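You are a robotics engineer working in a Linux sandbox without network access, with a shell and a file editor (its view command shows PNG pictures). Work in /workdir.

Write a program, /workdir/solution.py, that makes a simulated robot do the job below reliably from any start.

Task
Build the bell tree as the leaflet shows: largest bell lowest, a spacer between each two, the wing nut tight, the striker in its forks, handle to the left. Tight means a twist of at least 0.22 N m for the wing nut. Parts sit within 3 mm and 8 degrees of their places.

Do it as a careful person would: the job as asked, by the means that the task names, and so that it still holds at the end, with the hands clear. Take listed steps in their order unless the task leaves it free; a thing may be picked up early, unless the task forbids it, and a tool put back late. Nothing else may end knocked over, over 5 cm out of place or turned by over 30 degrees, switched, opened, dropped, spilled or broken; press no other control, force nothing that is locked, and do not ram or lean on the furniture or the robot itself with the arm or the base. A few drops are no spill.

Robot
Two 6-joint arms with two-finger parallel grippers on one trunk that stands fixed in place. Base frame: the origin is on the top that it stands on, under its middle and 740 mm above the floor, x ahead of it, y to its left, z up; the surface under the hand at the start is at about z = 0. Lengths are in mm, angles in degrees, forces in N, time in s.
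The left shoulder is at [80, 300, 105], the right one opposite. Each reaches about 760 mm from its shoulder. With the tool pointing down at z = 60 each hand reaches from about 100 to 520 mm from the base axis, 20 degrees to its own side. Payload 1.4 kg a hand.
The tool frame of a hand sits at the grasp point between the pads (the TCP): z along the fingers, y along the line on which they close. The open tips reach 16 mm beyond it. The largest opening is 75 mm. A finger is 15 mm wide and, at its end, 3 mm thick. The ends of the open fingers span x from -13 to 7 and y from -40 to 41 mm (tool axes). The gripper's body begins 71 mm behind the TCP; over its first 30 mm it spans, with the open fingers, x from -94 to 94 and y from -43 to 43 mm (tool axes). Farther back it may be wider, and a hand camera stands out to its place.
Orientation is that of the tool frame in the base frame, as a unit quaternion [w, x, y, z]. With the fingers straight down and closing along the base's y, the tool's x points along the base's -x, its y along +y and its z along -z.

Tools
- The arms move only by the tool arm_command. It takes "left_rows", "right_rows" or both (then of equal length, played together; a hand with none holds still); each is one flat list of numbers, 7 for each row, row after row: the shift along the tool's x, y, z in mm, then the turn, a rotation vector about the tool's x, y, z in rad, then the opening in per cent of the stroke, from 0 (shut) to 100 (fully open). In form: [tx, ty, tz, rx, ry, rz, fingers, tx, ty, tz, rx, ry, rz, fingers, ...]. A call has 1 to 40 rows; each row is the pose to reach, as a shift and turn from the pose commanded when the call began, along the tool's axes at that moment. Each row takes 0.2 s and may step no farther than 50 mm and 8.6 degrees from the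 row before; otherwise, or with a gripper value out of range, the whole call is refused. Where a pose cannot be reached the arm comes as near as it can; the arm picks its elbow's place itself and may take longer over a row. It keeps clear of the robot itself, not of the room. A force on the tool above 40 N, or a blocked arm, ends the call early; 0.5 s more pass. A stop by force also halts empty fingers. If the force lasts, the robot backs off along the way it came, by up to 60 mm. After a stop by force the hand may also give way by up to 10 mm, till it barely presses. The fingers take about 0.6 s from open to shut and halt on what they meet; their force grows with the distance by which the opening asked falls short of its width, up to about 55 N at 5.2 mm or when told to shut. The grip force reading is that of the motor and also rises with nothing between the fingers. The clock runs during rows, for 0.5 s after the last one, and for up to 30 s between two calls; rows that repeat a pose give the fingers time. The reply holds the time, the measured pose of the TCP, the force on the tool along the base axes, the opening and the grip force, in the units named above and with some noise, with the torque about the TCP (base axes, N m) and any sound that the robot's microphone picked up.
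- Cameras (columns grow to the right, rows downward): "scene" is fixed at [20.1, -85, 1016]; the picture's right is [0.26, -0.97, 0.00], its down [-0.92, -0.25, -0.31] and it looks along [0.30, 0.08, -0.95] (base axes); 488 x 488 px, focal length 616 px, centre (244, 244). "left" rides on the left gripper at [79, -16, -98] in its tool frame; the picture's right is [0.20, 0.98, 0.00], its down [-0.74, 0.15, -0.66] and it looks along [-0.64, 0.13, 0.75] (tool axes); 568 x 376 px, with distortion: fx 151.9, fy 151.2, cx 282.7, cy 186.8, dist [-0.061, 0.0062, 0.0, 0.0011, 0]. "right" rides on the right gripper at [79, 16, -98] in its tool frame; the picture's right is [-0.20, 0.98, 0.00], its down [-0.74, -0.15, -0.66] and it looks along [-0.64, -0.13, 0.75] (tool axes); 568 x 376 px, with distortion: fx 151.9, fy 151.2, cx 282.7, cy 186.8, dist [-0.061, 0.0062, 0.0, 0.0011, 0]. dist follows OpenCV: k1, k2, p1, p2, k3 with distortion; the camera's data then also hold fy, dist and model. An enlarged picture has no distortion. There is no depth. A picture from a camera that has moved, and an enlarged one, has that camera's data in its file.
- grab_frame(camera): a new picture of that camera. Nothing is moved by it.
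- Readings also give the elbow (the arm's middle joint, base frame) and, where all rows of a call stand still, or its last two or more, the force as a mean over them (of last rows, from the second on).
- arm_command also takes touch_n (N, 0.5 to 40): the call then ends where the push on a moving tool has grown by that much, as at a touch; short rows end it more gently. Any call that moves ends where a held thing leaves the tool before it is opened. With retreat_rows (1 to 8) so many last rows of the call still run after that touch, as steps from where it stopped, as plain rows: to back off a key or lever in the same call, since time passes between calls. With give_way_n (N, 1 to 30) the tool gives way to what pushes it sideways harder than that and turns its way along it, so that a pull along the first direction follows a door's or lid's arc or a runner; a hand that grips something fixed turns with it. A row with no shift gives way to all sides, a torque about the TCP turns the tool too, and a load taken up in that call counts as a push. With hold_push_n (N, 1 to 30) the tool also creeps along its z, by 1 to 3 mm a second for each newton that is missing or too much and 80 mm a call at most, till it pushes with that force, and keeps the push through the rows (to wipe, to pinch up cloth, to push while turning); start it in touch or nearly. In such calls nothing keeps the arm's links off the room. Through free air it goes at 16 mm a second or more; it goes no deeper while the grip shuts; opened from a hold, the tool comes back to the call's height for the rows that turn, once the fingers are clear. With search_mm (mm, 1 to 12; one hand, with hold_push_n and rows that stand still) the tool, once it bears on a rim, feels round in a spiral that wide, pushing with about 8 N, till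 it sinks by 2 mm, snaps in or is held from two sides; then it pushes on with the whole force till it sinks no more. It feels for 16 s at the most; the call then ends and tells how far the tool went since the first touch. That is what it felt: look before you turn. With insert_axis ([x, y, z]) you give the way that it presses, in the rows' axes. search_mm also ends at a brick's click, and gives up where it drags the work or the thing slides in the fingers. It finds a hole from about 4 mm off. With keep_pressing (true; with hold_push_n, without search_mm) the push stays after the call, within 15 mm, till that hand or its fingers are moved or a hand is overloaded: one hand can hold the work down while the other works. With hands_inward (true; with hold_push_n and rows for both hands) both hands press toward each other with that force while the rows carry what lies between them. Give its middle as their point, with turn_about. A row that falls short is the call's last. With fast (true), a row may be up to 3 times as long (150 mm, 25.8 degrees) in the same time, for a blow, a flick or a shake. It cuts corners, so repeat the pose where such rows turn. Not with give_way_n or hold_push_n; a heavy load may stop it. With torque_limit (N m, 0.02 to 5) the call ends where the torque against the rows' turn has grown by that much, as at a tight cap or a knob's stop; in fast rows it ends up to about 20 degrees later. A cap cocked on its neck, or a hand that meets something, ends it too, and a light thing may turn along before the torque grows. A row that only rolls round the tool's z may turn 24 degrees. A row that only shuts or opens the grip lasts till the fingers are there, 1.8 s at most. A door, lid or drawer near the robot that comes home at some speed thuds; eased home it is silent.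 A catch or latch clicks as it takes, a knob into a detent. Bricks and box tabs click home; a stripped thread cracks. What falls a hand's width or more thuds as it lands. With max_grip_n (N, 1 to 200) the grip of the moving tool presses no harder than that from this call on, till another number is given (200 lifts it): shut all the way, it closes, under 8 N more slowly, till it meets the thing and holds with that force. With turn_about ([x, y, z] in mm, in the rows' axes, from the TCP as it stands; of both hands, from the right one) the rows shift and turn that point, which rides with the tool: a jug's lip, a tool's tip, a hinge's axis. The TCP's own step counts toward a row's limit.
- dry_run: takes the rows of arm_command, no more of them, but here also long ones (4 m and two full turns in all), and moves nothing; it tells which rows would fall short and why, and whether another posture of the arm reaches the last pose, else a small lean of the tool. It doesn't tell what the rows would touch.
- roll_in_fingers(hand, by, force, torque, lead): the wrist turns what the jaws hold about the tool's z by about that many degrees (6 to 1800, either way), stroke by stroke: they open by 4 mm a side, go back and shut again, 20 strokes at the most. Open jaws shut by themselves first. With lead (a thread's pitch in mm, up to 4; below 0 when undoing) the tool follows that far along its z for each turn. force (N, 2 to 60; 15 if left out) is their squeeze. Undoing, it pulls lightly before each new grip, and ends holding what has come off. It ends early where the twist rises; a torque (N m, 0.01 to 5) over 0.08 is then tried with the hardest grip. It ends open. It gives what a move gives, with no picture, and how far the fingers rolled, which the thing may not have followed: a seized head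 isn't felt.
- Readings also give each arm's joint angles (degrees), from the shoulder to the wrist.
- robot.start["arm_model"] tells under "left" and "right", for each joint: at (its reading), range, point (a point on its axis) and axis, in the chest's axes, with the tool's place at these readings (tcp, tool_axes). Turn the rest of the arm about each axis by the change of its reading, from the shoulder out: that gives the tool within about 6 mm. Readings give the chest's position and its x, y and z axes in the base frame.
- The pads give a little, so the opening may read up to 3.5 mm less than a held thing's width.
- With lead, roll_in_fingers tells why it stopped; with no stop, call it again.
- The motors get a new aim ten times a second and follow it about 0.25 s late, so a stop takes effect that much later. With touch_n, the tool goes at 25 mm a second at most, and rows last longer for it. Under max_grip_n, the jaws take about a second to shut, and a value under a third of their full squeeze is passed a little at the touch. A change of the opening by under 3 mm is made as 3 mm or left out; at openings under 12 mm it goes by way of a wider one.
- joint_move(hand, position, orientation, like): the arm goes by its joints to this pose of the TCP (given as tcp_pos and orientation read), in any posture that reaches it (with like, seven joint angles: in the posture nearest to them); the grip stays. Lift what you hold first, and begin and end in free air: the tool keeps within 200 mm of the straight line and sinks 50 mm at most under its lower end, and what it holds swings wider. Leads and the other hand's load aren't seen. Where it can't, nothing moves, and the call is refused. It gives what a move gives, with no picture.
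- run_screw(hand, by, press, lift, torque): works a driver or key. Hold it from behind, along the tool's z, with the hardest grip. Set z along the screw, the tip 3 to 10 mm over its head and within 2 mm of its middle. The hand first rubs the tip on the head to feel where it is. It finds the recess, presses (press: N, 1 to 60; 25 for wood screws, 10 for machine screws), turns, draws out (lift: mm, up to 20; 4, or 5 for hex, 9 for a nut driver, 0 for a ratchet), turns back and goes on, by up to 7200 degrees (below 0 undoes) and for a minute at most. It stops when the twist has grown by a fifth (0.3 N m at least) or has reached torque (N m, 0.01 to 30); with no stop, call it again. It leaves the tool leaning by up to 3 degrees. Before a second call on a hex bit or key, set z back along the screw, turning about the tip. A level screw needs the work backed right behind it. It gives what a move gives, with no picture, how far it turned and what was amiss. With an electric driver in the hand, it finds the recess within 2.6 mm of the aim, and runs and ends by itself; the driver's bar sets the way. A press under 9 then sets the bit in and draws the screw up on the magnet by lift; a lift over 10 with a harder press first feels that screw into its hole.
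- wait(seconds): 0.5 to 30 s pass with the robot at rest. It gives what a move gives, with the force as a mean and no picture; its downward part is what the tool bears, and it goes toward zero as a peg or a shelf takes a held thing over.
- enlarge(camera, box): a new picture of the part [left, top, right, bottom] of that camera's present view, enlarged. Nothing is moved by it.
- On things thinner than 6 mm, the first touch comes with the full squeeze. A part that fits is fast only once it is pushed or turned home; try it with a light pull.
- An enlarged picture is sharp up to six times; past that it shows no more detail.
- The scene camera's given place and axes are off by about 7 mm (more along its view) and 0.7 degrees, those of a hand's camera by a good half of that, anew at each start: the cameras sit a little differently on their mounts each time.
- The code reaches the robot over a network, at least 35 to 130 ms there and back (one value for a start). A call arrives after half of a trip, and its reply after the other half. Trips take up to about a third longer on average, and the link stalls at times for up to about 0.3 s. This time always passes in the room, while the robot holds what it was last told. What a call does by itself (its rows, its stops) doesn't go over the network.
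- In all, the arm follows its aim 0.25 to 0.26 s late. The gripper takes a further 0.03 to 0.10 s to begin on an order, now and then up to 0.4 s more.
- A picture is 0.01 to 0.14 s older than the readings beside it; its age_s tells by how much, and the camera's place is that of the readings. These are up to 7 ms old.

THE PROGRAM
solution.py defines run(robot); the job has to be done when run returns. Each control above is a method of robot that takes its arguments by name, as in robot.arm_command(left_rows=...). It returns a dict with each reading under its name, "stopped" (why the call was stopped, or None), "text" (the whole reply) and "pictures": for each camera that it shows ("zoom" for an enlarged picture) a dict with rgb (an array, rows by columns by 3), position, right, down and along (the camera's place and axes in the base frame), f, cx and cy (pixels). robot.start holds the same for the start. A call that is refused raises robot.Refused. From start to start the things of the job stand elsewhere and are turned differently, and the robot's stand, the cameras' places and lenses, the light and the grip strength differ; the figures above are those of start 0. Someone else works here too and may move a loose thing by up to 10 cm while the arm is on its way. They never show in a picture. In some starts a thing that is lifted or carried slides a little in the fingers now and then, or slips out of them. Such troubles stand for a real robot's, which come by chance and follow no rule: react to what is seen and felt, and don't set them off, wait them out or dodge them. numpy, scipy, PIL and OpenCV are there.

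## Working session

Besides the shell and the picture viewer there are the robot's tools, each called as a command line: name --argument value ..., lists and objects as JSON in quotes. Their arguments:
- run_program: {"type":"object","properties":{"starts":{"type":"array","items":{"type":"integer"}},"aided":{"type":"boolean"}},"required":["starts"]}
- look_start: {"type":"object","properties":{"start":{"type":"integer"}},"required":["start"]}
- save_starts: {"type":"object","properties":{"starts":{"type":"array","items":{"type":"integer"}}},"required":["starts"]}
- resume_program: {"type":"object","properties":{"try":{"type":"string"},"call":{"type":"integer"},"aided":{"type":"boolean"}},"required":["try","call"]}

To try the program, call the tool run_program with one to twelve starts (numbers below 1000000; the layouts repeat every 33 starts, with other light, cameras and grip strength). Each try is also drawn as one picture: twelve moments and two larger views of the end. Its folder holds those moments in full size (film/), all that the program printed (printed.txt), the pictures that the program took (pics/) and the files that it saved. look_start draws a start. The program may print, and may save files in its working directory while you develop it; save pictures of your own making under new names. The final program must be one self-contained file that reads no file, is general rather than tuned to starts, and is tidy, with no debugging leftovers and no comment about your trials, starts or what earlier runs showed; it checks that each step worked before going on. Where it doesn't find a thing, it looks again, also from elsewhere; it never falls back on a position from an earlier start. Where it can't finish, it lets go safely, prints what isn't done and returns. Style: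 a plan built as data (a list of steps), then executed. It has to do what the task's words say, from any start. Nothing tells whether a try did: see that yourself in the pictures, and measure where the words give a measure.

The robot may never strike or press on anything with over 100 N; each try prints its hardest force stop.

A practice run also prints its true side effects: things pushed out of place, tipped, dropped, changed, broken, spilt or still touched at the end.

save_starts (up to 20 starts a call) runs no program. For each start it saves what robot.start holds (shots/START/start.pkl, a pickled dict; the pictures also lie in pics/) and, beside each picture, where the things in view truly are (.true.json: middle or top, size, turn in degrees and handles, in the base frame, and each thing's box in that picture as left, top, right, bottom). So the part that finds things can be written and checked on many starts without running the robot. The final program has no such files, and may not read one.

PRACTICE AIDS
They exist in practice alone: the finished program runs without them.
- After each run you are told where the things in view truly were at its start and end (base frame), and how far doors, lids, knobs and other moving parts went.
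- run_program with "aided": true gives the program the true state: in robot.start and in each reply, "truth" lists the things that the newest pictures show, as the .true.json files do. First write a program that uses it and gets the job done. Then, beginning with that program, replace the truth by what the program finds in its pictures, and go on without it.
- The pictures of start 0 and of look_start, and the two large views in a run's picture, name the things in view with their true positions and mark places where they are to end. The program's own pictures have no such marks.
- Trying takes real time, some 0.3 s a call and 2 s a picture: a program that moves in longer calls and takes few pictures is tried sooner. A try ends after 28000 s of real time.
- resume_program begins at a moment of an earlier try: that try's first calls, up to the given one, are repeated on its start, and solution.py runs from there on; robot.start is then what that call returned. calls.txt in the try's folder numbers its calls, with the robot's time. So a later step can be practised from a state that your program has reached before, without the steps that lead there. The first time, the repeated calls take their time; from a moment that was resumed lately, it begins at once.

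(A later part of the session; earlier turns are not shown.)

```bash
cd /workdir && cat src/e_arm.py src/f_plan.py src/g_things.py
```

```text
# ---------------------------------------------------------------- one arm: readings, moves and its camera

STROKE = 75.0
PLAY = np.array([0.4, 0.8, 0.9, 0.8, 0.6, 0.65])
ERROR_SIZES = np.array([2, 2, 2, 3, 3, 3, 20, 20, 20, 1, 1, 2, 1.5, 2.5])


class Trouble(Exception):
    """A step did not come off."""


def numbers(values):
    return [float(v) for v in np.ravel(values)]


def true_pose(hand, q, errors):
    """Where the fingers are at some readings, given the errors of the joints, the arm's foot and the gripper."""
    return Pose(errors[6:9], turn([*errors[9:11], 0])) @ tool_pose(hand, q + errors[:6]) @ Pose(errors[11:])


def pose_gap(a, b):
    """One length for how far two poses are apart, a degree counting as a millimetre."""
    return size(np.r_[a(TIP) - b(TIP), turn_of(a.R @ b.R.T)])


class Friction:
    """How far each joint rests from its command: a sag, and a play against the way it last moved."""

    def __init__(self):
        self.state = np.c_[np.zeros(6), PLAY]
        self.spread = np.tile(np.diag([0.3, 0.15]) ** 2, (6, 1, 1))

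    def lag(self, way):
        return self.state[:, 0] - way * self.state[:, 1]

    def doubt(self, sag):
        self.spread[:, 0, 0] += sag ** 2

    def learn(self, lag, way, moved):
        self.spread += np.diag([0.08, 0.02]) ** 2
        surprise = np.clip(lag - self.lag(way), -1.0, 1.0)
        for joint in np.flatnonzero(moved):
            h = np.array([1.0, -way[joint]])
            gain = self.spread[joint] @ h / (h @ self.spread[joint] @ h + 0.16 ** 2)
            self.state[joint] += gain * surprise[joint]
            self.spread[joint] -= np.outer(gain, h @ self.spread[joint])
        self.state[:, 1] = np.clip(self.state[:, 1], 0.3 * PLAY, 2 * PLAY)


class Arm:
    def __init__(self, robot, hand):
        self.robot, self.hand = robot, hand
        self.errors = np.zeros(len(ERROR_SIZES))
        self.friction = Friction()
        self.way = np.zeros(6)
        self.sent = None
        self.part = self.held = self.grasp = None
        self.calibrated = False
        self.read(robot.start)
        self.asked_opening = STROKE
        self.lens = robot.start['pictures'][hand]
        self.mount = Pose([79.0, -16.0 * SIDE[hand], -97.7], self.reading.R.T @ camera_pose(self.lens).R)

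    def read(self, reply):
        self.reply = reply
        w, x, y, z = reply[self.hand + '_orientation']
        self.reading = Pose(reply[self.hand + '_tcp_pos'], Rotation.from_quat([x, y, z, w]).as_matrix())
        coarse, fine = np.delete(reply[self.hand + '_joint angles'], 2), joints_for(self.hand, self.reading)
        self.q = fine if fine is not None and np.abs(fine - coarse).max() < 1.5 else coarse
        self.opening = reply[self.hand + '_opening']

    @property
    def pose(self):
        return self.place(self.q)

    def place(self, q):
        return true_pose(self.hand, q, self.errors)

    def solve(self, pose):
        """The readings at which the fingers have this pose, or None."""
        foot = Pose(self.errors[6:9], turn([*self.errors[9:11], 0]))
        q = joints_for(self.hand, foot.inverse() @ pose @ Pose(-self.errors[11:]))
        return None if q is None else q - self.errors[:6]

    def line(self, start, end, step=10.0):
        """The joint path of a straight move, or None where it leaves the arm's reach."""
        count = int(np.ceil(max(size(end.p - start.p) / step, size(turn_of(end.R @ start.R.T)) / 6, 1)))
        path = [self.solve(start.towards(end, k / count)) for k in range(1, count + 1)]
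        return path if min(map(joint_room, path)) > 0.5 else None

    def rows(self, commands):
        back = tool_pose(self.hand, self.sent).inverse()
        steps = [back @ tool_pose(self.hand, q) for q in commands]
        fingers = np.clip(self.asked_opening / STROKE * 100, 0, 100)
        return numbers([[*step.p, *np.radians(turn_of(step.R)), fingers] for step in steps])

    def refuses(self, pose):
        """Whether the arm would stop short of a pose to keep clear of the robot's body."""
        if self.sent is None:
            self.take_over()
        text = self.robot.dry_run(**{self.hand + '_rows': self.rows([self.solve(pose)])})['text']
        return "robot's body" in text and 'no clear posture' in text

    def take_over(self):
        """Command the place where the arm stands, so that the rows have a known start."""
        self.sent, self.way = np.clip(self.q, JOINT_LOW, JOINT_HIGH), np.zeros(6)
        pose = tool_pose(self.hand, self.sent)
        x, y, z, w = Rotation.from_matrix(pose.R).as_quat()
        self.read(self.robot.joint_move(hand=self.hand, position=numbers(pose.p), orientation=numbers([w, x, y, z]),
                                        like=numbers(np.insert(self.sent, 2, 0))))

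    def divide(self, start, end, pace):
        """Even steps between two joint commands, each short enough for a row."""
        for count in itertools.count(int(np.abs(end - start).max() // 8) + 1):
            steps = np.linspace(start, end, count + 1)
            poses = [tool_pose(self.hand, q) for q in steps]
            if all(size(a.p - b.p) <= pace and size(turn_of(a.R @ b.R.T)) <= 7.5 for a, b in zip(poses, poses[1:])):
                return list(steps[1:])

    def send(self, commands, pace=45.0, hold=1, **options):
        """Play joint commands as rows of at most pace mm."""
        if self.sent is None:
            self.take_over()
        rows = [self.sent]
        for q in commands:
            rows += self.divide(rows[-1], np.clip(q, JOINT_LOW - 1.5, JOINT_HIGH + 1.5), pace)
        rows = rows[1:] + rows[-1:] * hold
        while rows:
            turns = np.reshape(self.rows(rows[:40]), (-1, 7))[:, 3:6]
            count = 1
            while count < len(turns) and size(turns[count] - turns[count - 1]) < np.radians(8.5):
                count += 1
            self.read(self.robot.arm_command(**{self.hand + '_rows': self.rows(rows[:count])}, **options))
            self.sent, rows = rows[count - 1], rows[count:]
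            if self.reply['stopped']:
                self.sent = None
                return False
        if 'out of reach' in self.reply['text'] and np.abs(self.q - self.sent).max() > 3:
            self.take_over()
        return True

    def follow(self, path, pace=45.0, hold=1, free=True, **options):
        """Go through joint readings; each command leads its joint by what the friction holds it back."""
        if self.sent is None:
            self.take_over()
        begin, turning, commands = self.q, self.q.copy(), [self.sent]
        for q in path:
            moves = (np.abs(q - turning) > 0.12) | ((q - turning) * self.way > 0)
            way = np.where(moves, np.sign(q - turning), self.way)
            lag = self.friction.lag(way)
            if len(commands) == 1:
                commands.append(np.where(way != self.way, begin - self.friction.lag(0.8 * way), self.sent))
            turning, self.way = np.where(moves, q, turning), way
            commands.append(np.where(moves, q - lag, commands[-1]))
        done = self.send(commands[1:], pace, hold, **options)
        if done and free:
            self.friction.doubt(np.abs(self.q - begin).max() / 200)
            self.friction.learn(self.q - self.sent, self.way, (self.q - begin) * self.way > 0.4)
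        return done

    def settle(self, goal, within=1.2, tries=6):
        """Nudge the joints till the fingers are at a pose; tells how far they are still off."""
        aim_q = self.solve(goal)
        for _ in range(tries if joint_room(aim_q) > -1 else 0):
            gap = pose_gap(self.pose, goal)
            if gap < within or self.sent is None:
                break
            miss = aim_q - self.q
            effect = np.array([pose_gap(self.place(self.q + step), self.pose) for step in np.diag(miss)])
            moves = effect > 0.3 * min(gap, 2 * within)
            way = np.where(moves, np.sign(miss), self.way)
            slack = self.friction.lag(way) - (self.q - self.sent)
            change = np.where(way != self.way, 0.8 * miss - 0.8 * slack, miss + 0.04 * way)
            self.way, begin = way, self.q
            if self.send([self.sent + np.clip(change, -3, 3) * moves], hold=1):
                self.friction.learn(self.q - self.sent, way, (self.q - begin) * way > 0.2)
        return pose_gap(self.pose, goal)

    def go(self, goal, pace=30.0, within=None, **options):
        """Move the fingers along a straight line."""
        path = self.line(self.pose, goal, min(pace, 20.0))
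        if path is None:
            raise Trouble(f'the {self.hand} arm cannot go straight on')
        done = self.follow(path, max(pace, 20.0), **options)
        if done and within:
            self.settle(goal, within)
        return done

    def grip(self, opening, **options):
        if self.sent is None:
            self.take_over()
        self.asked_opening = opening
        self.send([self.sent], hold=2, **options)
        return self.opening

    def relax(self):
        """Stop pressing on what the hand touches."""
        self.way = np.zeros(6)
        self.send([self.q - self.friction.lag(self.way)])

    def twist(self):
        """The torque with which something resists a clockwise turn of the hand, seen from above."""
        return self.reply[self.hand + '_moment'][2]

    def holds(self):
        return self.grasp.width / 2 - 1 < self.opening < self.grasp.width + 4

    def load(self):
        return self.part.at(self.pose @ self.held)

    def rest(self, seconds=0.5):
        self.read(self.robot.wait(seconds=seconds))

    def camera(self):
        return self.pose @ self.mount

    def look(self, points, margin=1.15):
        """An enlarged picture that takes in some points."""
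        local = self.camera().inverse()(np.atleast_2d(points))
        flat = np.clip(local[:, :2] / np.maximum(local[:, 2:], 10.0), -2.2, 2.2)
        r2 = np.minimum((flat ** 2).sum(1, keepdims=True), 5.0)
        k1, k2 = self.lens['dist'][:2]
        pixels = flat * (1 + k1 * r2 + k2 * r2 ** 2) * self.lens['f'] + [self.lens['cx'], self.lens['cy']]
        return self.picture(box_around(pixels, self.lens['rgb'].shape, margin))

    def picture(self, box=None):
        box = box or [0, 0, *self.lens['rgb'].shape[1::-1]]
        return View(self.robot.enlarge(camera=self.hand, box=box)['pictures']['zoom'], self.camera())

    def sight(self, opening):
        """A test for which points, given in the tool's frame, the camera shows past the gripper."""
        view = View({'rgb': np.zeros((200, 300, 3)), 'f': 95, 'cx': 150, 'cy': 100}, self.mount)
        for body in gripper_bodies(opening):
            view.hide(body, 3)
        return lambda points: view.shown(view.project(points)) & (view.depth(points) > 40)

    def find_fingertips(self):
        """Set the camera's place on the hand right by where it sees the open fingertips."""
        pieces = finger_tips(self.opening)
        view = self.look(self.pose([(0, y, z) for y in (-50, 50) for z in (22, -8)]))
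        view.pose = self.mount
        fits = []
        for nearer in (0, 8, -8):
            start = slide_outline(view, pieces, Pose(-nearer * self.mount.R[:, 2]), 40)
            fits.append(fit_outline([view], pieces, start, [9, 9, 9, 0.02, 0.02, 0.02], reaches=(12, 8, 5, 3, 2, 2)))
        best = max(fits, key=lambda fit: fit.count)
        if best.support > 0.8:
            self.mount = self.mount.shifted(-best.pose.p)
        return best.support > 0.8


def box_around(pixels, shape, margin):
    """A box with the picture's proportions, enlarged six times at most."""
    whole = np.array(shape[1::-1], float)
    low, high = np.clip(pixels.min(0), 0, whole), np.clip(pixels.max(0), 0, whole)
    half = whole / 2 * np.clip(((high - low) / whole).max() * margin, 1 / 6, 1)
    middle = np.clip((low + high) / 2, half, whole - half)
    return [int(round(v)) for v in np.r_[middle - half, middle + half]]
# ---------------------------------------------------------------- keeping clear

def solid(pose, middle, half=(0, 0), height=(0, 0), radius=0.0):
    """An upright prism over a rectangle whose corners are rounded by a radius."""
    return np.r_[pose(np.r_[middle, 0])[:2], np.mean(height), cos(pose.yaw), sin(pose.yaw), half,
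                 np.ptp(height) / 2, radius]


def gaps_to(solids, points):
    """The distance of each point to each solid."""
    d = points[..., None, :] - solids[:, :3]
    c, s = solids[:, 3], solids[:, 4]
    u = np.maximum(np.abs(d[..., 0] * c + d[..., 1] * s) - solids[:, 5], 0)
    v = np.maximum(np.abs(d[..., 1] * c - d[..., 0] * s) - solids[:, 6], 0)
    side, top = np.hypot(u, v) - solids[:, 8], np.abs(d[..., 2]) - solids[:, 7]
    return np.hypot(np.maximum(side, 0), np.maximum(top, 0)) + np.minimum(np.maximum(side, top), 0)


ROBOT_SOLIDS = [solid(Pose(), (0, 0), height=(0, 1100), radius=32), solid(Pose(), (0, 0), height=(0, 60), radius=58),
                *(solid(Pose(), arm_base(hand)[:2], height=(0, 125), radius=38) for hand in SIDE)]
LOOSE_HEIGHT = 36.0
FINGER_BALLS = np.array([(2.5, 2, 13.5, 2.5), (-4, 2, 13.5, 2.5), (1, 3, 4, 4), (-12, 3, 4, 4), (-1, 4, -8, 6),
                         (-21, 4, -8, 6), (-5, 9, -27, 10), (-33, 9, -27, 10), (-9, 14, -54, 15), (-42, 14, -54, 15),
                         (-74, 14, -62, 15)])
BODY_BALLS = np.array([(x, y, -88, 19) for x in (-12, -44, -76) for y in (-46, -15, 15, 46)] +
                      [(x, 0, -74, 11) for x in range(-84, -10, 12)] + [(-44, 0, -122, 36), (-44, 0, -162, 38)])


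def hand_balls(arm, opening):
    """Balls (x, y, z, radius) in the tool's frame that cover the gripper and its camera."""
    fingers = FINGER_BALLS + [0, opening / 2, 0, 0]
    eye = np.array([79.0, -16.0 * SIDE[arm.hand], -98.0])
    stalk = [(*(eye + ([-10, 0, -125] - eye) * share), 8) for share in (0.3, 0.5, 0.7)]
    return np.vstack([fingers, fingers * [1, -1, 1, 1], BODY_BALLS, [(*eye, 19)], stalk])


def link_balls(arm, q):
    shoulder, elbow, wrist, middle = arm_chain(arm.hand, q + arm.errors[:6])[0]
    upper = [(*(shoulder + (elbow - shoulder) * share), 40) for share in (0, 0.2, 0.4, 0.6, 0.8, 1)]
    fore = [(*(elbow + (wrist - elbow) * share), 50) for share in (0.2, 0.4, 0.6, 0.8)]
    return np.array([*upper, *fore, (*wrist, 40), (*middle, 40)])


def carried(pose, balls):
    return np.c_[pose(balls[:, :3]), balls[:, 3]]


def ball_gap(a, b):
    return (np.linalg.norm(a[:, None, :3] - b[:, :3], axis=2) - a[:, 3:] - b[:, 3]).min()


class Space:
    """The room that an arm has, with its fingers at some opening and with what it holds.

    The hand keeps within a fence, since walls may stand at the table's edges.
    """

    def __init__(self, arm, other, solids, fence, opening, load):
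        self.arm, self.solids, self.fence = arm, np.array(solids + ROBOT_SOLIDS), fence
        self.hand = np.vstack([hand_balls(arm, opening), np.reshape(load, (-1, 4))])
        self.load_count = len(load)
        self.other = np.vstack([link_balls(other, other.q), carried(other.pose, hand_balls(other, other.opening))])
        self.other[:, 3] += 12

    def room(self, q, floor=LOOSE_HEIGHT):
        """The least gap between the arm at these readings and anything else.

        The gap to the floor is left out for the fingers and their load where that floor is the table itself.
        """
        if joint_room(q) < 0.5:
            return -99.0
        links, hand = link_balls(self.arm, q), carried(self.arm.place(q), self.hand)
        balls = np.vstack([hand, links[3:]])
        low = balls if floor else hand[2 * len(FINGER_BALLS):len(hand) - self.load_count]
        outer = np.vstack([hand, links[-2:]])
        return min((gaps_to(self.solids, balls[:, :3]) - balls[:, 3:]).min(), ball_gap(balls, self.other),
                   ball_gap(hand, links[:5]), (low[:, 2] - low[:, 3]).min() - floor,
                   (inside_by(self.fence, outer[:, :2]) - outer[:, 3]).min())

    def room_at(self, pose, spare=4.0):
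        """The gap at a working pose; it counts only if the joints have some degrees to spare there."""
        q = self.arm.solve(pose)
        return self.room(q, 0) if joint_room(q) > spare else -99.0

    def passable(self, a, b, need):
        count = int(np.ceil(joint_distance(a, b) / 20)) + 1
        shares = sorted(np.arange(1, count) / count, key=lambda share: abs(share - 0.5))
        return all(self.room(q) > need(q) for q in (a + (b - a) * share for share in shares))

    def route(self, goal, margin=22.0):
        """Joint readings that lead to a goal in the clear, by way of poses drawn at random where need be."""
        ends = [(self.arm.place(q).p, self.room(q)) for q in (self.arm.q, goal)]

        def need(q):
            p = self.arm.place(q).p
            return min(margin, *(room - 3 + 0.25 * size(p - end) for end, room in ends))

        nodes, blocked, clear = [self.arm.q, goal], set(), set()
        random = np.random.RandomState(0)
        for _ in range(5):
            cost = np.array([[joint_distance(a, b) + 80 for a in nodes] for b in nodes])
            while True:
                for i, j in blocked:
                    cost[i, j] = cost[j, i] = 0
                before = dijkstra(cost, indices=0, return_predecessors=True)[1]
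                if before[1] < 0:
                    break
                path = [1]
                while path[0]:
                    path.insert(0, before[path[0]])
                for hop in sorted(set(zip(path, path[1:])) - clear):
                    if not self.passable(nodes[hop[0]], nodes[hop[1]], need):
                        blocked.add(hop)
                        break
                    clear.add(hop)
                else:
                    return [nodes[i] for i in path[1:]]
            drawn = (self.detour(nodes[0], goal, random) for _ in range(400))
            nodes += itertools.islice((q for q in drawn if joint_room(q) > 3 and self.room(q) > need(q)), 20)
        return None

    def detour(self, a, b, random):
        pose = self.arm.place(a + (b - a) * np.clip(random.uniform(-0.3, 1.3), 0, 1))
        outward = unit((pose.p - arm_base(self.arm.hand)) * [1, 1, 0])
        shift = Z * random.uniform(10, 220) + outward * random.uniform(-130, 70) + random.normal(0, 20, 3)
        level = pose.towards(Pose(pose.p, aim(bearing(outward), 35)), random.uniform(0, 1))
        return self.arm.solve(level.shifted(shift))


def joint_distance(a, b):
    return size((a - b) * [8, 7, 7, 4, 3, 2])


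# ---------------------------------------------------------------- the things of the job

class Part:
    """A loose part. Its frame has z along its bore; seat and top are where it bears and is borne on in the stack."""

    def __init__(self, kind, pose, width=0):
        self.kind, self.pose, self.width = kind, pose, width
        if kind == 'bell':
            self.shape, self.top = bell_shape(width), bell_height(width)
            self.seat, self.neck = self.top - BELL_BORE_LENGTH, self.top - BOSS_HEIGHT
        elif kind == 'spacer':
            self.shape, self.seat, self.neck, self.top = spacer_shape(), 0.0, 0.0, SPACER_HEIGHT
        elif kind == 'nut':
            self.shape, self.seat, self.neck, self.top = nut_shape(), 0.0, 1.0, HUB_HEIGHT
        else:
            self.shape, self.seat, self.neck, self.top = striker_shape(), 0.0, 0.0, 0.0
        self.points = np.vstack([piece.points for piece in self.shape])

    def __str__(self):
        return f'{self.width} mm bell' if self.kind == 'bell' else self.kind

    @property
    def middle(self):
        return (self.points.min(0) + self.points.max(0)) / 2

    @property
    def upright(self):
        return self.pose.tilt < 45

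    def world(self):
        return self.pose(self.points)

    def at(self, pose):
        moved = copy.copy(self)
        moved.pose = pose
        return moved

    def resting(self, spot, R):
        """The part with these axes and its middle over a spot of the table."""
        return self.at(Pose([*(spot[:2] - (R @ self.middle)[:2]), -(self.points @ R[2]).min()], R))

    def restings(self, spot, along=None):
        """The ways in which the part may lie at a spot; a striker lies along a direction, if that is known."""
        if self.kind == 'striker':
            axes = [rot_z(yaw) for yaw in (range(0, 360, 30) if along is None else (along, along + 180))]
        elif self.kind == 'nut':
            axes = [rot_z(yaw) for yaw in range(0, 180, 30)] + [rot_z(yaw) @ rot_x(90) for yaw in range(0, 360, 30)]
        else:
            axes = [np.eye(3)] + [rot_z(yaw) @ rot_x(90) for yaw in range(0, 180, 30) if self.kind == 'spacer']
        return [self.resting(spot, R) for R in axes]

    def solids(self):
        if self.kind == 'bell' and self.pose.tilt < 10:
            foot, r = self.pose.p[2], self.width / 2
            rings = ((r, 0.45 * self.neck), (0.85 * r, 0.75 * self.neck), (0.6 * r, self.neck - 1), (BOSS_RADIUS, self.top))
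            return [solid(self.pose, (0, 0), height=(foot, foot + top), radius=radius) for radius, top in rings]
        world = self.world()
        middle, sides, yaw = cv2.minAreaRect(np.float32(world[:, :2]))
        return [solid(Pose([*middle, 0], rot_z(yaw)), (0, 0), np.array(sides) / 2, (world[:, 2].min(), world[:, 2].max()))]

    def balls(self):
        """Balls in its own frame that cover it."""
        if self.kind == 'bell':
            ring = lathe([(self.width / 2 - 9, 8)], 12)
            return np.vstack([np.c_[ring, np.full(len(ring), 10.0)], [(0, 0, self.top - 10, 14)]])
        if self.kind == 'striker':
            return np.array([(x, 0, 0, 9 if x < -40 or x > 75 else 5) for x in np.linspace(-81, 81, 15)])
        return np.array([(0, 0, self.top / 2, 10.5)] + [(x, 0, 15, 7) for x in (-15, 15) if self.kind == 'nut'])


class Stand:
    def __init__(self, pose):
        self.pose, self.stack = pose, []

    def level(self, count=None):
        """The height on which the next part will bear, or the one after so many."""
        return SLEEVE_TOP + sum(part.top - part.seat for part in self.stack[:count])

    def place_for(self, part, count=None):
        """A part's pose in the stand's frame as the next in the stack, or after so many."""
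        return Pose(ROD + Z * (self.level(count) - part.seat))

    def shape(self):
        pieces = stand_shape(self.level())
        for count, part in enumerate(self.stack):
            place = self.place_for(part, count)
            pieces += [Piece(place(piece.points), 'any', 3 + count, 0.6)
                       for piece in part.shape if piece.layer == 0]
        return pieces

    def solids(self, rod=True):
        """The stand's bodies; without the rod, only the parts that stand out from it are among them."""
        solids = [solid(self.pose, (0, 0), PLATE[:2], (0, PLATE[2])),
                  *(solid(self.pose, (x, FORK_Y), (4, 9), (0, FORK_TOP)) for x in (-FORK_X, FORK_X))]
        for count, part in enumerate(self.stack):
            part.pose = self.pose @ self.place_for(part, count)
            solids += part.solids()[:None if rod else 2] if part.kind == 'bell' else []
        return solids + rod * [solid(self.pose, ROD[:2], height=(0, self.level()), radius=BOSS_RADIUS),
                               solid(self.pose, ROD[:2], height=(0, ROD_TOP), radius=4)]


LEAFLET_SLOPE = 0.57
LEAFLET_CORNERS = np.vstack([block((-210, 210), (0, 193), [0]), block((-210, 210), [151], [265])])


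def leaflet_solids(pose):
    """The leaflet's easel as steps; its frame lies under the middle of its front edge, with y to the back."""
    fronts = np.arange(0, 265, 53) * LEAFLET_SLOPE
    return [solid(pose, (0, (front + 200) / 2), (220, (200 - front) / 2), (0, front / LEAFLET_SLOPE + 56))
            for front in fronts]
```

```bash
cd /workdir && cat src/i_bench.py
```

```text
# ---------------------------------------------------------------- the bench: what is where, and the way there

KIT = [('bell', width) for width in BELL_WIDTHS] + [('spacer', 0)] * 5 + [('nut', 0), ('striker', 0)]
ROD_TIP = ROD + Z * ROD_TOP
STAND_MARKS = np.vstack([block((-85, 85), (-68, 68), [7]), block([0], [ROD[1]], (60, 120, ROD_TOP))])


def level(pose):
    return Pose([*pose.p[:2], 0], rot_z(pose.yaw))


def adjust(sightings):
    """Fit the arms' errors to their sightings (arm, readings, pose from the tool) of the stand.

    Gives the errors by arm, the stand's pose and the worst misfit.
    """
    arms, mark = list(dict.fromkeys(arm for arm, _, _ in sightings)), ROD + Z * 120
    homes = {arm: Pose([380, 290 * SIDE[arm.hand], 80], DOWN) for arm in arms}

    def unpack(x):
        return dict(zip(arms, np.split(x[3:], len(arms)))), Pose([*x[:2], 0], rot_z(x[2]))

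    def misses(x):
        (errors, stand), out = unpack(x), []
        for arm, q, seen in sightings:
            found = true_pose(arm.hand, q, errors[arm]) @ seen
            out += [(found(mark) - stand(mark)) / 1.2, turn_of(found.R @ stand.R.T) / 0.3]
        for arm, home in homes.items():
            at_home = true_pose(arm.hand, joints_for(arm.hand, home), errors[arm])
            out += [errors[arm] / ERROR_SIZES, (at_home.p - home.p) / 4]
        return np.concatenate(out)

    arm, q, seen = sightings[-1]
    last = arm.place(q) @ seen
    result = least_squares(misses, np.concatenate([last.p[:2], [last.yaw], *(arm.errors for arm in arms)]))
    return *unpack(result.x), np.abs(result.fun[:6 * len(sightings)]).max()


class Bench:
    def __init__(self, robot):
        self.robot = robot
        self.arms = [Arm(robot, hand) for hand in SIDE]
        self.posts = [p for arm in self.arms for p in (arm.pose.p, arm_base(arm.hand))]
        self.table = np.zeros((0, 3))
        self.leaflet, self.stand, self.parts, self.fitted = None, None, [], []
        self.random = np.random.RandomState(0)

    def other(self, arm):
        return next(other for other in self.arms if other is not arm)

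    def solids(self, but=None, rod=True):
        solids = self.stand.solids(rod) if self.stand else [solid(Pose(), (400, 0), (900, 900), (0, ROD_TOP))]
        solids += leaflet_solids(self.leaflet) if self.leaflet else []
        return solids + [body for part in self.parts + self.fitted
                         if part is not but and part not in self.stand.stack for body in part.solids()]

    def fence(self):
        """The outline of the table that was seen, and of a margin round the robot and the things of the job."""
        margin = (np.array(self.posts)[:, None] + lathe([(120, 0)], 16)).reshape(-1, 3)
        return cv2.convexHull(np.float32(np.vstack([margin, self.table]))[:, :2].copy())[:, 0]

    def space(self, arm, opening=None, but=None, load=(), other=None, rod=True):
        opening = max(arm.opening, arm.asked_opening) if opening is None else opening
        return Space(arm, other or self.other(arm), self.solids(but, rod), self.fence(), opening, load)

    @contextlib.contextmanager
    def supposing(self, part, pose):
        before, part.pose = part.pose, pose
        yield
        part.pose = before

    def travel(self, arm, pose, within=None):
        goal = arm.solve(pose)
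        load = carried(arm.held, arm.part.balls()) if arm.part else ()
        route = self.space(arm, load=load).route(goal) if joint_room(goal) > 0 else None
        if route is None:
            raise Trouble(f'the {arm.hand} arm finds no clear way')
        if not arm.follow([q for q in route[:-1] for _ in range(2)] + route[-1:], hold=2):
            raise Trouble(f'the {arm.hand} arm was stopped on its way')
        if within:
            arm.settle(pose, within)

    def park(self, arm):
        if pose_gap(arm.pose, parking(arm)) > 40:
            self.travel(arm, parking(arm))

    def look(self, arm, points, margin=1.15):
        return hide_robot(arm.look(points, margin), self.arms)

    def overview(self, arm):
        return hide_robot(arm.picture(), self.arms)

    def clarity(self, arm, sees, pose, points):
        """How well the camera would show some points from a pose of the hand, from 0 to 1."""
        eye = pose(arm.mount.p)
        distance = np.linalg.norm(points - eye, axis=1)
        clear = sees(pose.inverse()(points)) & (eye[2] - points[:, 2] > 0.45 * distance * (points[:, 2] < 40))
        if self.leaflet:
            line = points[:, None] + (eye - points[:, None]) * np.array([0.1, 0.25, 0.45, 0.7])[:, None]
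            clear &= gaps_to(np.array(leaflet_solids(self.leaflet)), line).min((1, 2)) > 0
        return clear * np.clip(1.6 - distance / 400, 0, 1)

    def vantage(self, arm, points, weights=None, used=(), across=None):
        """A pose from which the camera shows the points well and that is unlike those used, and its merit.

        across is a direction along which the camera should not look.
        """
        weights = np.ones(len(points)) if weights is None else weights
        weights = weights / weights.sum()
        space, sees, best = self.space(arm, other=parked(self.other(arm))), arm.sight(arm.opening), (None, 0.0)
        for target in points[self.random.choice(len(points), 400, p=weights)]:
            heading = bearing(target - arm_base(arm.hand)) + self.random.normal(0, 45)
            back, aside, height, lean = self.random.uniform([-40, -60, 110, 0], [260, 60, 300, 45])
            pose = Pose([*target[:2], height] - rot_z(heading) @ [back, aside, 0], aim(heading, lean))
            q = arm.solve(pose)
            if joint_room(q) > 4 and space.room(q) > (25 if arm.calibrated else 50):
                novelty = min([size(q - before) for before in used] + [45]) / 45
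                merit = self.clarity(arm, sees, pose, points) @ weights * (0.5 + 0.5 * novelty)
                merit *= 1 if across is None else 1 - (unit(pose(arm.mount.p) - points.mean(0)) @ across) ** 2
                best = max(best, (pose, merit), key=lambda choice: choice[1])
        return best

    def view_from(self, arm, points, used, across=None):
        pose, merit = self.vantage(arm, points, used=used, across=across)
        if merit < 0.15:
            raise Trouble(f'the {arm.hand} camera gets no view of the stand')
        self.park(self.other(arm))
        self.travel(arm, pose)
        used.append(arm.q)

    def raise_hands(self):
        for arm in self.arms:
            if arm.pose.p[2] < 220:
                path = arm.line(arm.pose, arm.pose.shifted(30 * Z)) or [arm.q]
                arm.follow(path + [path[-1] - [0, 28, 0, 0, 0, 0]])
            if not arm.follow([arm.solve(parking(arm))], hold=2):
                raise Trouble(f'the {arm.hand} arm does not come up')
            arm.grip(STROKE)

    def find_leaflet(self, views):
        """Set the leaflet's pose from pictures of the hands and a new one of the scene."""
        shape = self.robot.start['pictures']['scene']['rgb'].shape
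        scene = self.robot.enlarge(camera='scene', box=[0, 0, *shape[1::-1]])['pictures']['zoom']
        self.leaflet = guess_leaflet([hide_robot(View(scene), self.arms), *views]) or self.leaflet
        self.posts += list(self.leaflet(block((-210, 210), [-20], [0]))) if self.leaflet else []

    def fit_stand(self, arm, guesses, doubt):
        """The stand as an arm's camera shows it near one of some poses, or None."""
        view = self.look(arm, np.vstack([pose(STAND_MARKS) for pose in guesses]), 1.1 + doubt / 100)
        if arm.part:
            hide_part(view, arm.load(), 4)
        best = fit_far(view, self.stand or Stand(Pose()), guesses, doubt)
        return best if min(best.support, best.evenness) > 0.66 and best.count > 60 and best.pose.tilt < 12 else None

    def sight_stand(self, arm):
        """The stand's pose as an arm sees it, where it was or anywhere in view; None if it is not seen."""
        fit = None
        for doubt in (10, 30) if arm.calibrated else (20, 60):
            fit = fit or self.stand and self.fit_stand(arm, [self.stand.pose], doubt)
        guess = None if fit else guess_stand(self.overview(arm))
        if guess:
            fit = self.fit_stand(arm, [guess @ Pose(R=rot_z(yaw)) for yaw in (-4, 4, 176, 184)], 20)
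        if not fit:
            return None
        self.stand = self.stand or Stand(Pose())
        self.stand.pose = level(fit.pose)
        self.posts += list(self.stand.pose(STAND_MARKS[:4]))
        return fit.pose

    def find_stand(self):
        self.find_leaflet([self.overview(arm) for arm in self.arms])
        for inward, arm in itertools.product((30, 0, 55, -12), self.arms):
            pose = parking(arm).turned(rot_z(-inward * SIDE[arm.hand]), arm_base(arm.hand))
            if self.space(arm).room_at(pose) > 30:
                self.travel(arm, pose)
                if self.leaflet is None:
                    self.find_leaflet([self.overview(arm)])
                found = self.sight_stand(arm)
                if found:
                    return
                self.park(arm)
        raise Trouble('the stand is not found')

    def learn(self, sightings):
        """Take on the arms' errors and the stand's pose from those of some sightings that agree, and give these.

        One sighting that fits badly is left out; a gross misfit means that the stand was moved before the last.
        """
        misfit = adjust(sightings)[2]
        if misfit > 15:
            sightings = sightings[-1:]
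        elif misfit > 4:
            sightings = min(itertools.combinations(sightings, len(sightings) - 1), key=lambda fewer: adjust(fewer)[2])
        errors, self.stand.pose, _ = adjust(sightings)
        for arm in errors:
            arm.errors = errors[arm]
        return list(sightings)

    def calibrate(self, arm):
        """Learn where an arm's camera and fingers truly are, from its fingertips and five views of the stand."""
        sightings, used, tips = [], [], False
        while len(sightings) < 5 and len(used) < 11:
            self.view_from(arm, self.stand.pose(STAND_MARKS), used)
            tips = tips or arm.find_fingertips()
            seen = tips and self.sight_stand(arm)
            if seen:
                sightings = self.learn(sightings + [(arm, arm.q, arm.pose.inverse() @ seen)])
        arm.calibrated = len(sightings) >= 4
        return sightings * arm.calibrated

    def calibrate_arms(self):
        sightings, places = [], []
        for arm in sorted(self.arms, key=lambda arm: -size(arm_base(arm.hand) - self.stand.pose.p)):
            with contextlib.suppress(Trouble):
                sightings += self.calibrate(arm)
                places += [self.stand.pose] * arm.calibrated
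        if not places:
            raise Trouble('neither camera shows the stand well enough')
        if len(places) == 2 and pose_gap(*places) < 22 and adjust(sightings)[2] < 6:
            self.learn(sightings)

    def workers(self):
        return [arm for arm in self.arms if arm.calibrated]

    def inspect(self, arm, guesses, doubt):
        """Which of some guessed parts an arm's camera shows, up to doubt mm from its place, or None."""
        first = guesses[0]
        around = block(*[(-doubt, doubt)] * 2, [0])
        view = self.look(arm, (np.vstack([part.pose(part.points[::9]) for part in guesses])[:, None] + around).reshape(-1, 3))
        distance = size(first.pose(first.middle) - view.pose.p)
        for part in self.parts + self.fitted:
            if size(part.pose.p - first.pose.p) > 25 and size(part.pose(part.middle) - view.pose.p) < distance:
                view.hide(part.pose(part.points))
        return recognise(view, guesses, doubt)

    def sight_held(self, arm):
        """Set a held part's pose in the hand by a picture; tells whether the picture shows it."""
        view = self.look(arm, arm.load().world(), 1.3)
        view.pose = arm.mount
        fit = refit(view, arm.part.at(arm.held), (2.5, 0.5, 2.5, 1.5, 5, 1.5), arm.grasp.point)
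        if fit.support > 0.6:
            arm.held = fit.pose
        return fit.support > 0.6

    def sight_near(self, arm, points):
        """The stand's pose as an arm sees it from near by, with a close look at some points of it; or None."""
        pose = self.stand.pose
        views = [self.look(arm, pose(STAND_MARKS), 1.2), self.look(arm, pose(points), 1.4)]
        for view in views if arm.part else []:
            hide_part(view, arm.load(), 3)
        fit = fit_near(views, self.stand)
        if fit.support < 0.62 or fit.count < 50:
            return None
        self.stand.pose = level(fit.pose)
        return fit.pose

    def sight_fitted(self, arm, part, places, slack, support=0.55):
        """The pose at which an arm sees a part that should be near one of some places in the stand's frame; or None."""
        points = np.vstack([place(part.points) for place in places])
        stand = self.sight_near(arm, points) or self.sight_stand(arm)
        if stand is None:
            return None
        view = self.look(arm, stand(points), 1.3)
        view.pose = stand.inverse() @ view.pose
        plain = copy.copy(part)
        plain.shape = [Piece(piece.points, 'any' if part.kind == 'bell' else piece.edge) for piece in part.shape if piece.layer == 0]
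        fit, place = max(((refit(view, plain.at(place), slack, part.middle), place) for place in places),
                         key=lambda pair: pair[0].support)
        near = size(fit.pose(part.middle) - place(part.middle)) < 1.5 * max(slack[:3]) + 0.5
        return stand @ fit.pose if fit.support > support and fit.count > 20 and near else None

    def missing(self):
        kit = list(KIT)
        for part in self.parts + self.fitted:
            if (part.kind, part.width) in kit:
                kit.remove((part.kind, part.width))
        return kit

    def scan(self, arm):
        """Add to the known parts the missing ones that an arm's camera shows."""
        view = self.overview(arm)
        self.table = np.vstack([self.table, table_points(view)])
        for piece in self.stand.shape():
            view.hide(self.stand.pose(piece.points), 3)
        if self.leaflet:
            view.hide(self.leaflet(LEAFLET_CORNERS), 1)
        for kind in ('bell', 'striker', 'spacer', 'nut'):
            for part in self.parts + self.fitted:
                view.hide(part.pose(part.points), 3)
            for guesses in guess_parts(view, kind)[:8 if kind != 'nut' else 4] if kind in dict(self.missing()) else []:
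                part = self.inspect(arm, guesses, 12) if kind in dict(self.missing()) else None
                if part and all(size(part.pose(part.middle) - known.pose(known.middle)) > 17 for known in self.parts):
                    self.parts = [known for known in self.parts if kind == 'spacer' or str(known) != str(part)] + [part]
                    self.posts += [part.pose(end) for end in (part.points.min(0), part.points.max(0))]
        return view

    def survey(self, near=None, enough=None):
        """Look about from one place after another till no part is missing, beginning near a point."""
        enough = enough or (lambda: not self.missing())
        cells = block(np.arange(80, 800, 40), np.arange(-620, 540, 40), [0])
        cells = cells[np.min([np.linalg.norm(cells - arm_base(hand), axis=1) for hand in SIDE], 0) < 760]
        if self.leaflet:
            local = self.leaflet.inverse()(cells)
            cells = cells[local[:, 1] < np.where(np.abs(local[:, 0]) < 220, 0, 130)]
        distance = np.linalg.norm(cells - (self.stand.pose.p if near is None else near), axis=1)
        weights = np.exp(-(distance / (380 if near is None else 120)) ** 2) + 0.01
        views, used = [], {arm: [] for arm in self.arms}
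        while not enough() and len(views) < 14:
            arm, (pose, merit) = max(((arm, self.vantage(arm, cells, weights, used[arm])) for arm in self.workers()),
                                     key=lambda choice: choice[1][1])
            if pose is None:
                break
            self.park(self.other(arm))
            self.travel(arm, pose)
            used[arm].append(arm.q)
            views.append(self.scan(arm))
            weights = weights * (1 - 0.92 * self.clarity(arm, arm.sight(arm.opening), arm.pose, cells))
        return views

    def find_parts(self):
        self.find_leaflet(self.survey())


def parking(arm):
    return Pose(arm_base(arm.hand) + [210, 0, 165], aim(0, 30))


def parked(arm):
    """The arm as it will stand when it is out of the way."""
    ghost = copy.copy(arm)
    ghost.q = arm.solve(parking(arm))
    return ghost


def fit_far(view, stand, guesses, doubt):
    """Fit the stand by its plate first, and once more by all but its plate, whose shadow may mislead."""
    def fit(pieces, pose, reaches):
        return fit_outline([view], pieces, pose, [doubt] * 3 + [min(doubt / 6, 5)] * 3, anchor=20 * Z, reaches=reaches)

    shape, fits = stand.shape(), []
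    for guess in guesses:
        pose = slide_outline(view, shape[:1], guess, doubt * view.f / max(view.depth(guess.p), 100))
        pose = fit([piece for piece in shape if piece.layer < 3], pose, (12, 8, 6, 4, 3)).pose
        fits.append(fit(shape, pose, (6, 4, 3, 2, 2)))
        fits.append(fit(shape, fit(shape[1:], fits[-1].pose, (8, 5, 3)).pose, (3, 2, 2)))
    return max(fits, key=lambda fit: fit.evenness * fit.count)


def fit_near(views, stand):
    pose, shape = stand.pose, stand.shape()
    slack, anchor = (6, 6, 6, 0.7, 0.7, 2), ROD + 90 * Z
    start = slide_outline(views[0], shape, pose, 12 * views[0].f / size(pose(anchor) - views[0].pose.p))
    rough = fit_outline(views[:1], shape, Pose(start(anchor) - pose.R @ anchor, pose.R), slack, pose, anchor, (9, 6, 4, 3))
    return fit_outline(views, shape, rough.pose, slack, pose, anchor, (8, 5, 3, 2, 2))


def hide_part(view, part, margin=2):
    for piece in part.shape:
        view.hide(part.pose(piece.points), margin)


def coarse_copy(view, part):
    span = size(np.ptp(view.project(part.world()), axis=0))
    return view.shrunk(max(span / (110 if part.kind in ('nut', 'spacer') else 250), 1))


def refit(view, part, slack, anchor):
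    """Fit a part that is known to be near its pose."""
    rough = fit_outline([coarse_copy(view, part)], part.shape, part.pose, slack, anchor=anchor, reaches=(12, 8, 5, 3, 2.5))
    return fit_outline([view], part.shape, rough.pose, slack, part.pose, anchor, reaches=(5, 3, 2, 2))


def fit_resting(view, coarse, part, doubt):
    """Fit a part that rests on the table up to doubt mm from its place, first in a coarser copy of the view."""
    middle, eye = part.pose(part.middle), view.pose.p
    outer = [piece for piece in part.shape if piece.layer == 0]
    start, reaches = part.pose, (4, 3, 2)
    if doubt:
        slid = slide_outline(coarse, outer, part.pose, doubt * coarse.f / view.depth(middle))(part.middle)
        start = part.pose.shifted(eye + (slid - eye) * (middle - eye)[2] / min((slid - eye)[2], -1.0) - middle)
        reaches = (14, 9, 6, 4, 2.5)
    rough = fit_outline([coarse], part.shape, start, resting_slack(part), anchor=part.middle, reaches=reaches)
    return fit_outline([view], part.shape, rough.pose, resting_slack(part), start, part.middle, reaches=(5, 3, 2, 2))


def resting_slack(part):
    tilt = 0.7 if part.upright else 3.0
    return 8, 8, 4, tilt, tilt, 0.01 if part.upright and part.kind in ('bell', 'spacer') else 15.0


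def recognise(view, guesses, doubt):
    """The guessed part whose outline a picture shows best, at its fitted pose; None if it shows none."""
    first = guesses[0]
    coarse = coarse_copy(view, first)
    if first.kind == 'nut':
        guesses, doubt = guess_nut(view, first.pose(first.middle), doubt + 6), 0
    best, best_merit = None, 0.0
    for part in guesses:
        fit = fit_resting(view, coarse, part, doubt)
        whole = view.within(view.project(fit.pose(part.points))).mean()
        pieces = np.mean([fit.shares.get(piece, 0) for piece in part.shape if piece.layer == 0][:1 if part.kind == 'bell' else 3])
        lifted = abs(fit.pose(part.middle)[2] - part.pose(part.middle)[2])
        merit = (fit.support + pieces) / 2 * min(fit.count / 25, 1) * whole - lifted / 80
        if merit > best_merit:
            best, best_merit = part.at(fit.pose), merit
        if merit > 0.9:
            break
    if best_merit < 0.66:
        return None
    return best.at(best.pose @ Pose(R=rot_z(180))) if best.kind == 'nut' and best.pose.R[:, 0] @ first.pose.R[:, 0] < 0 else best
```

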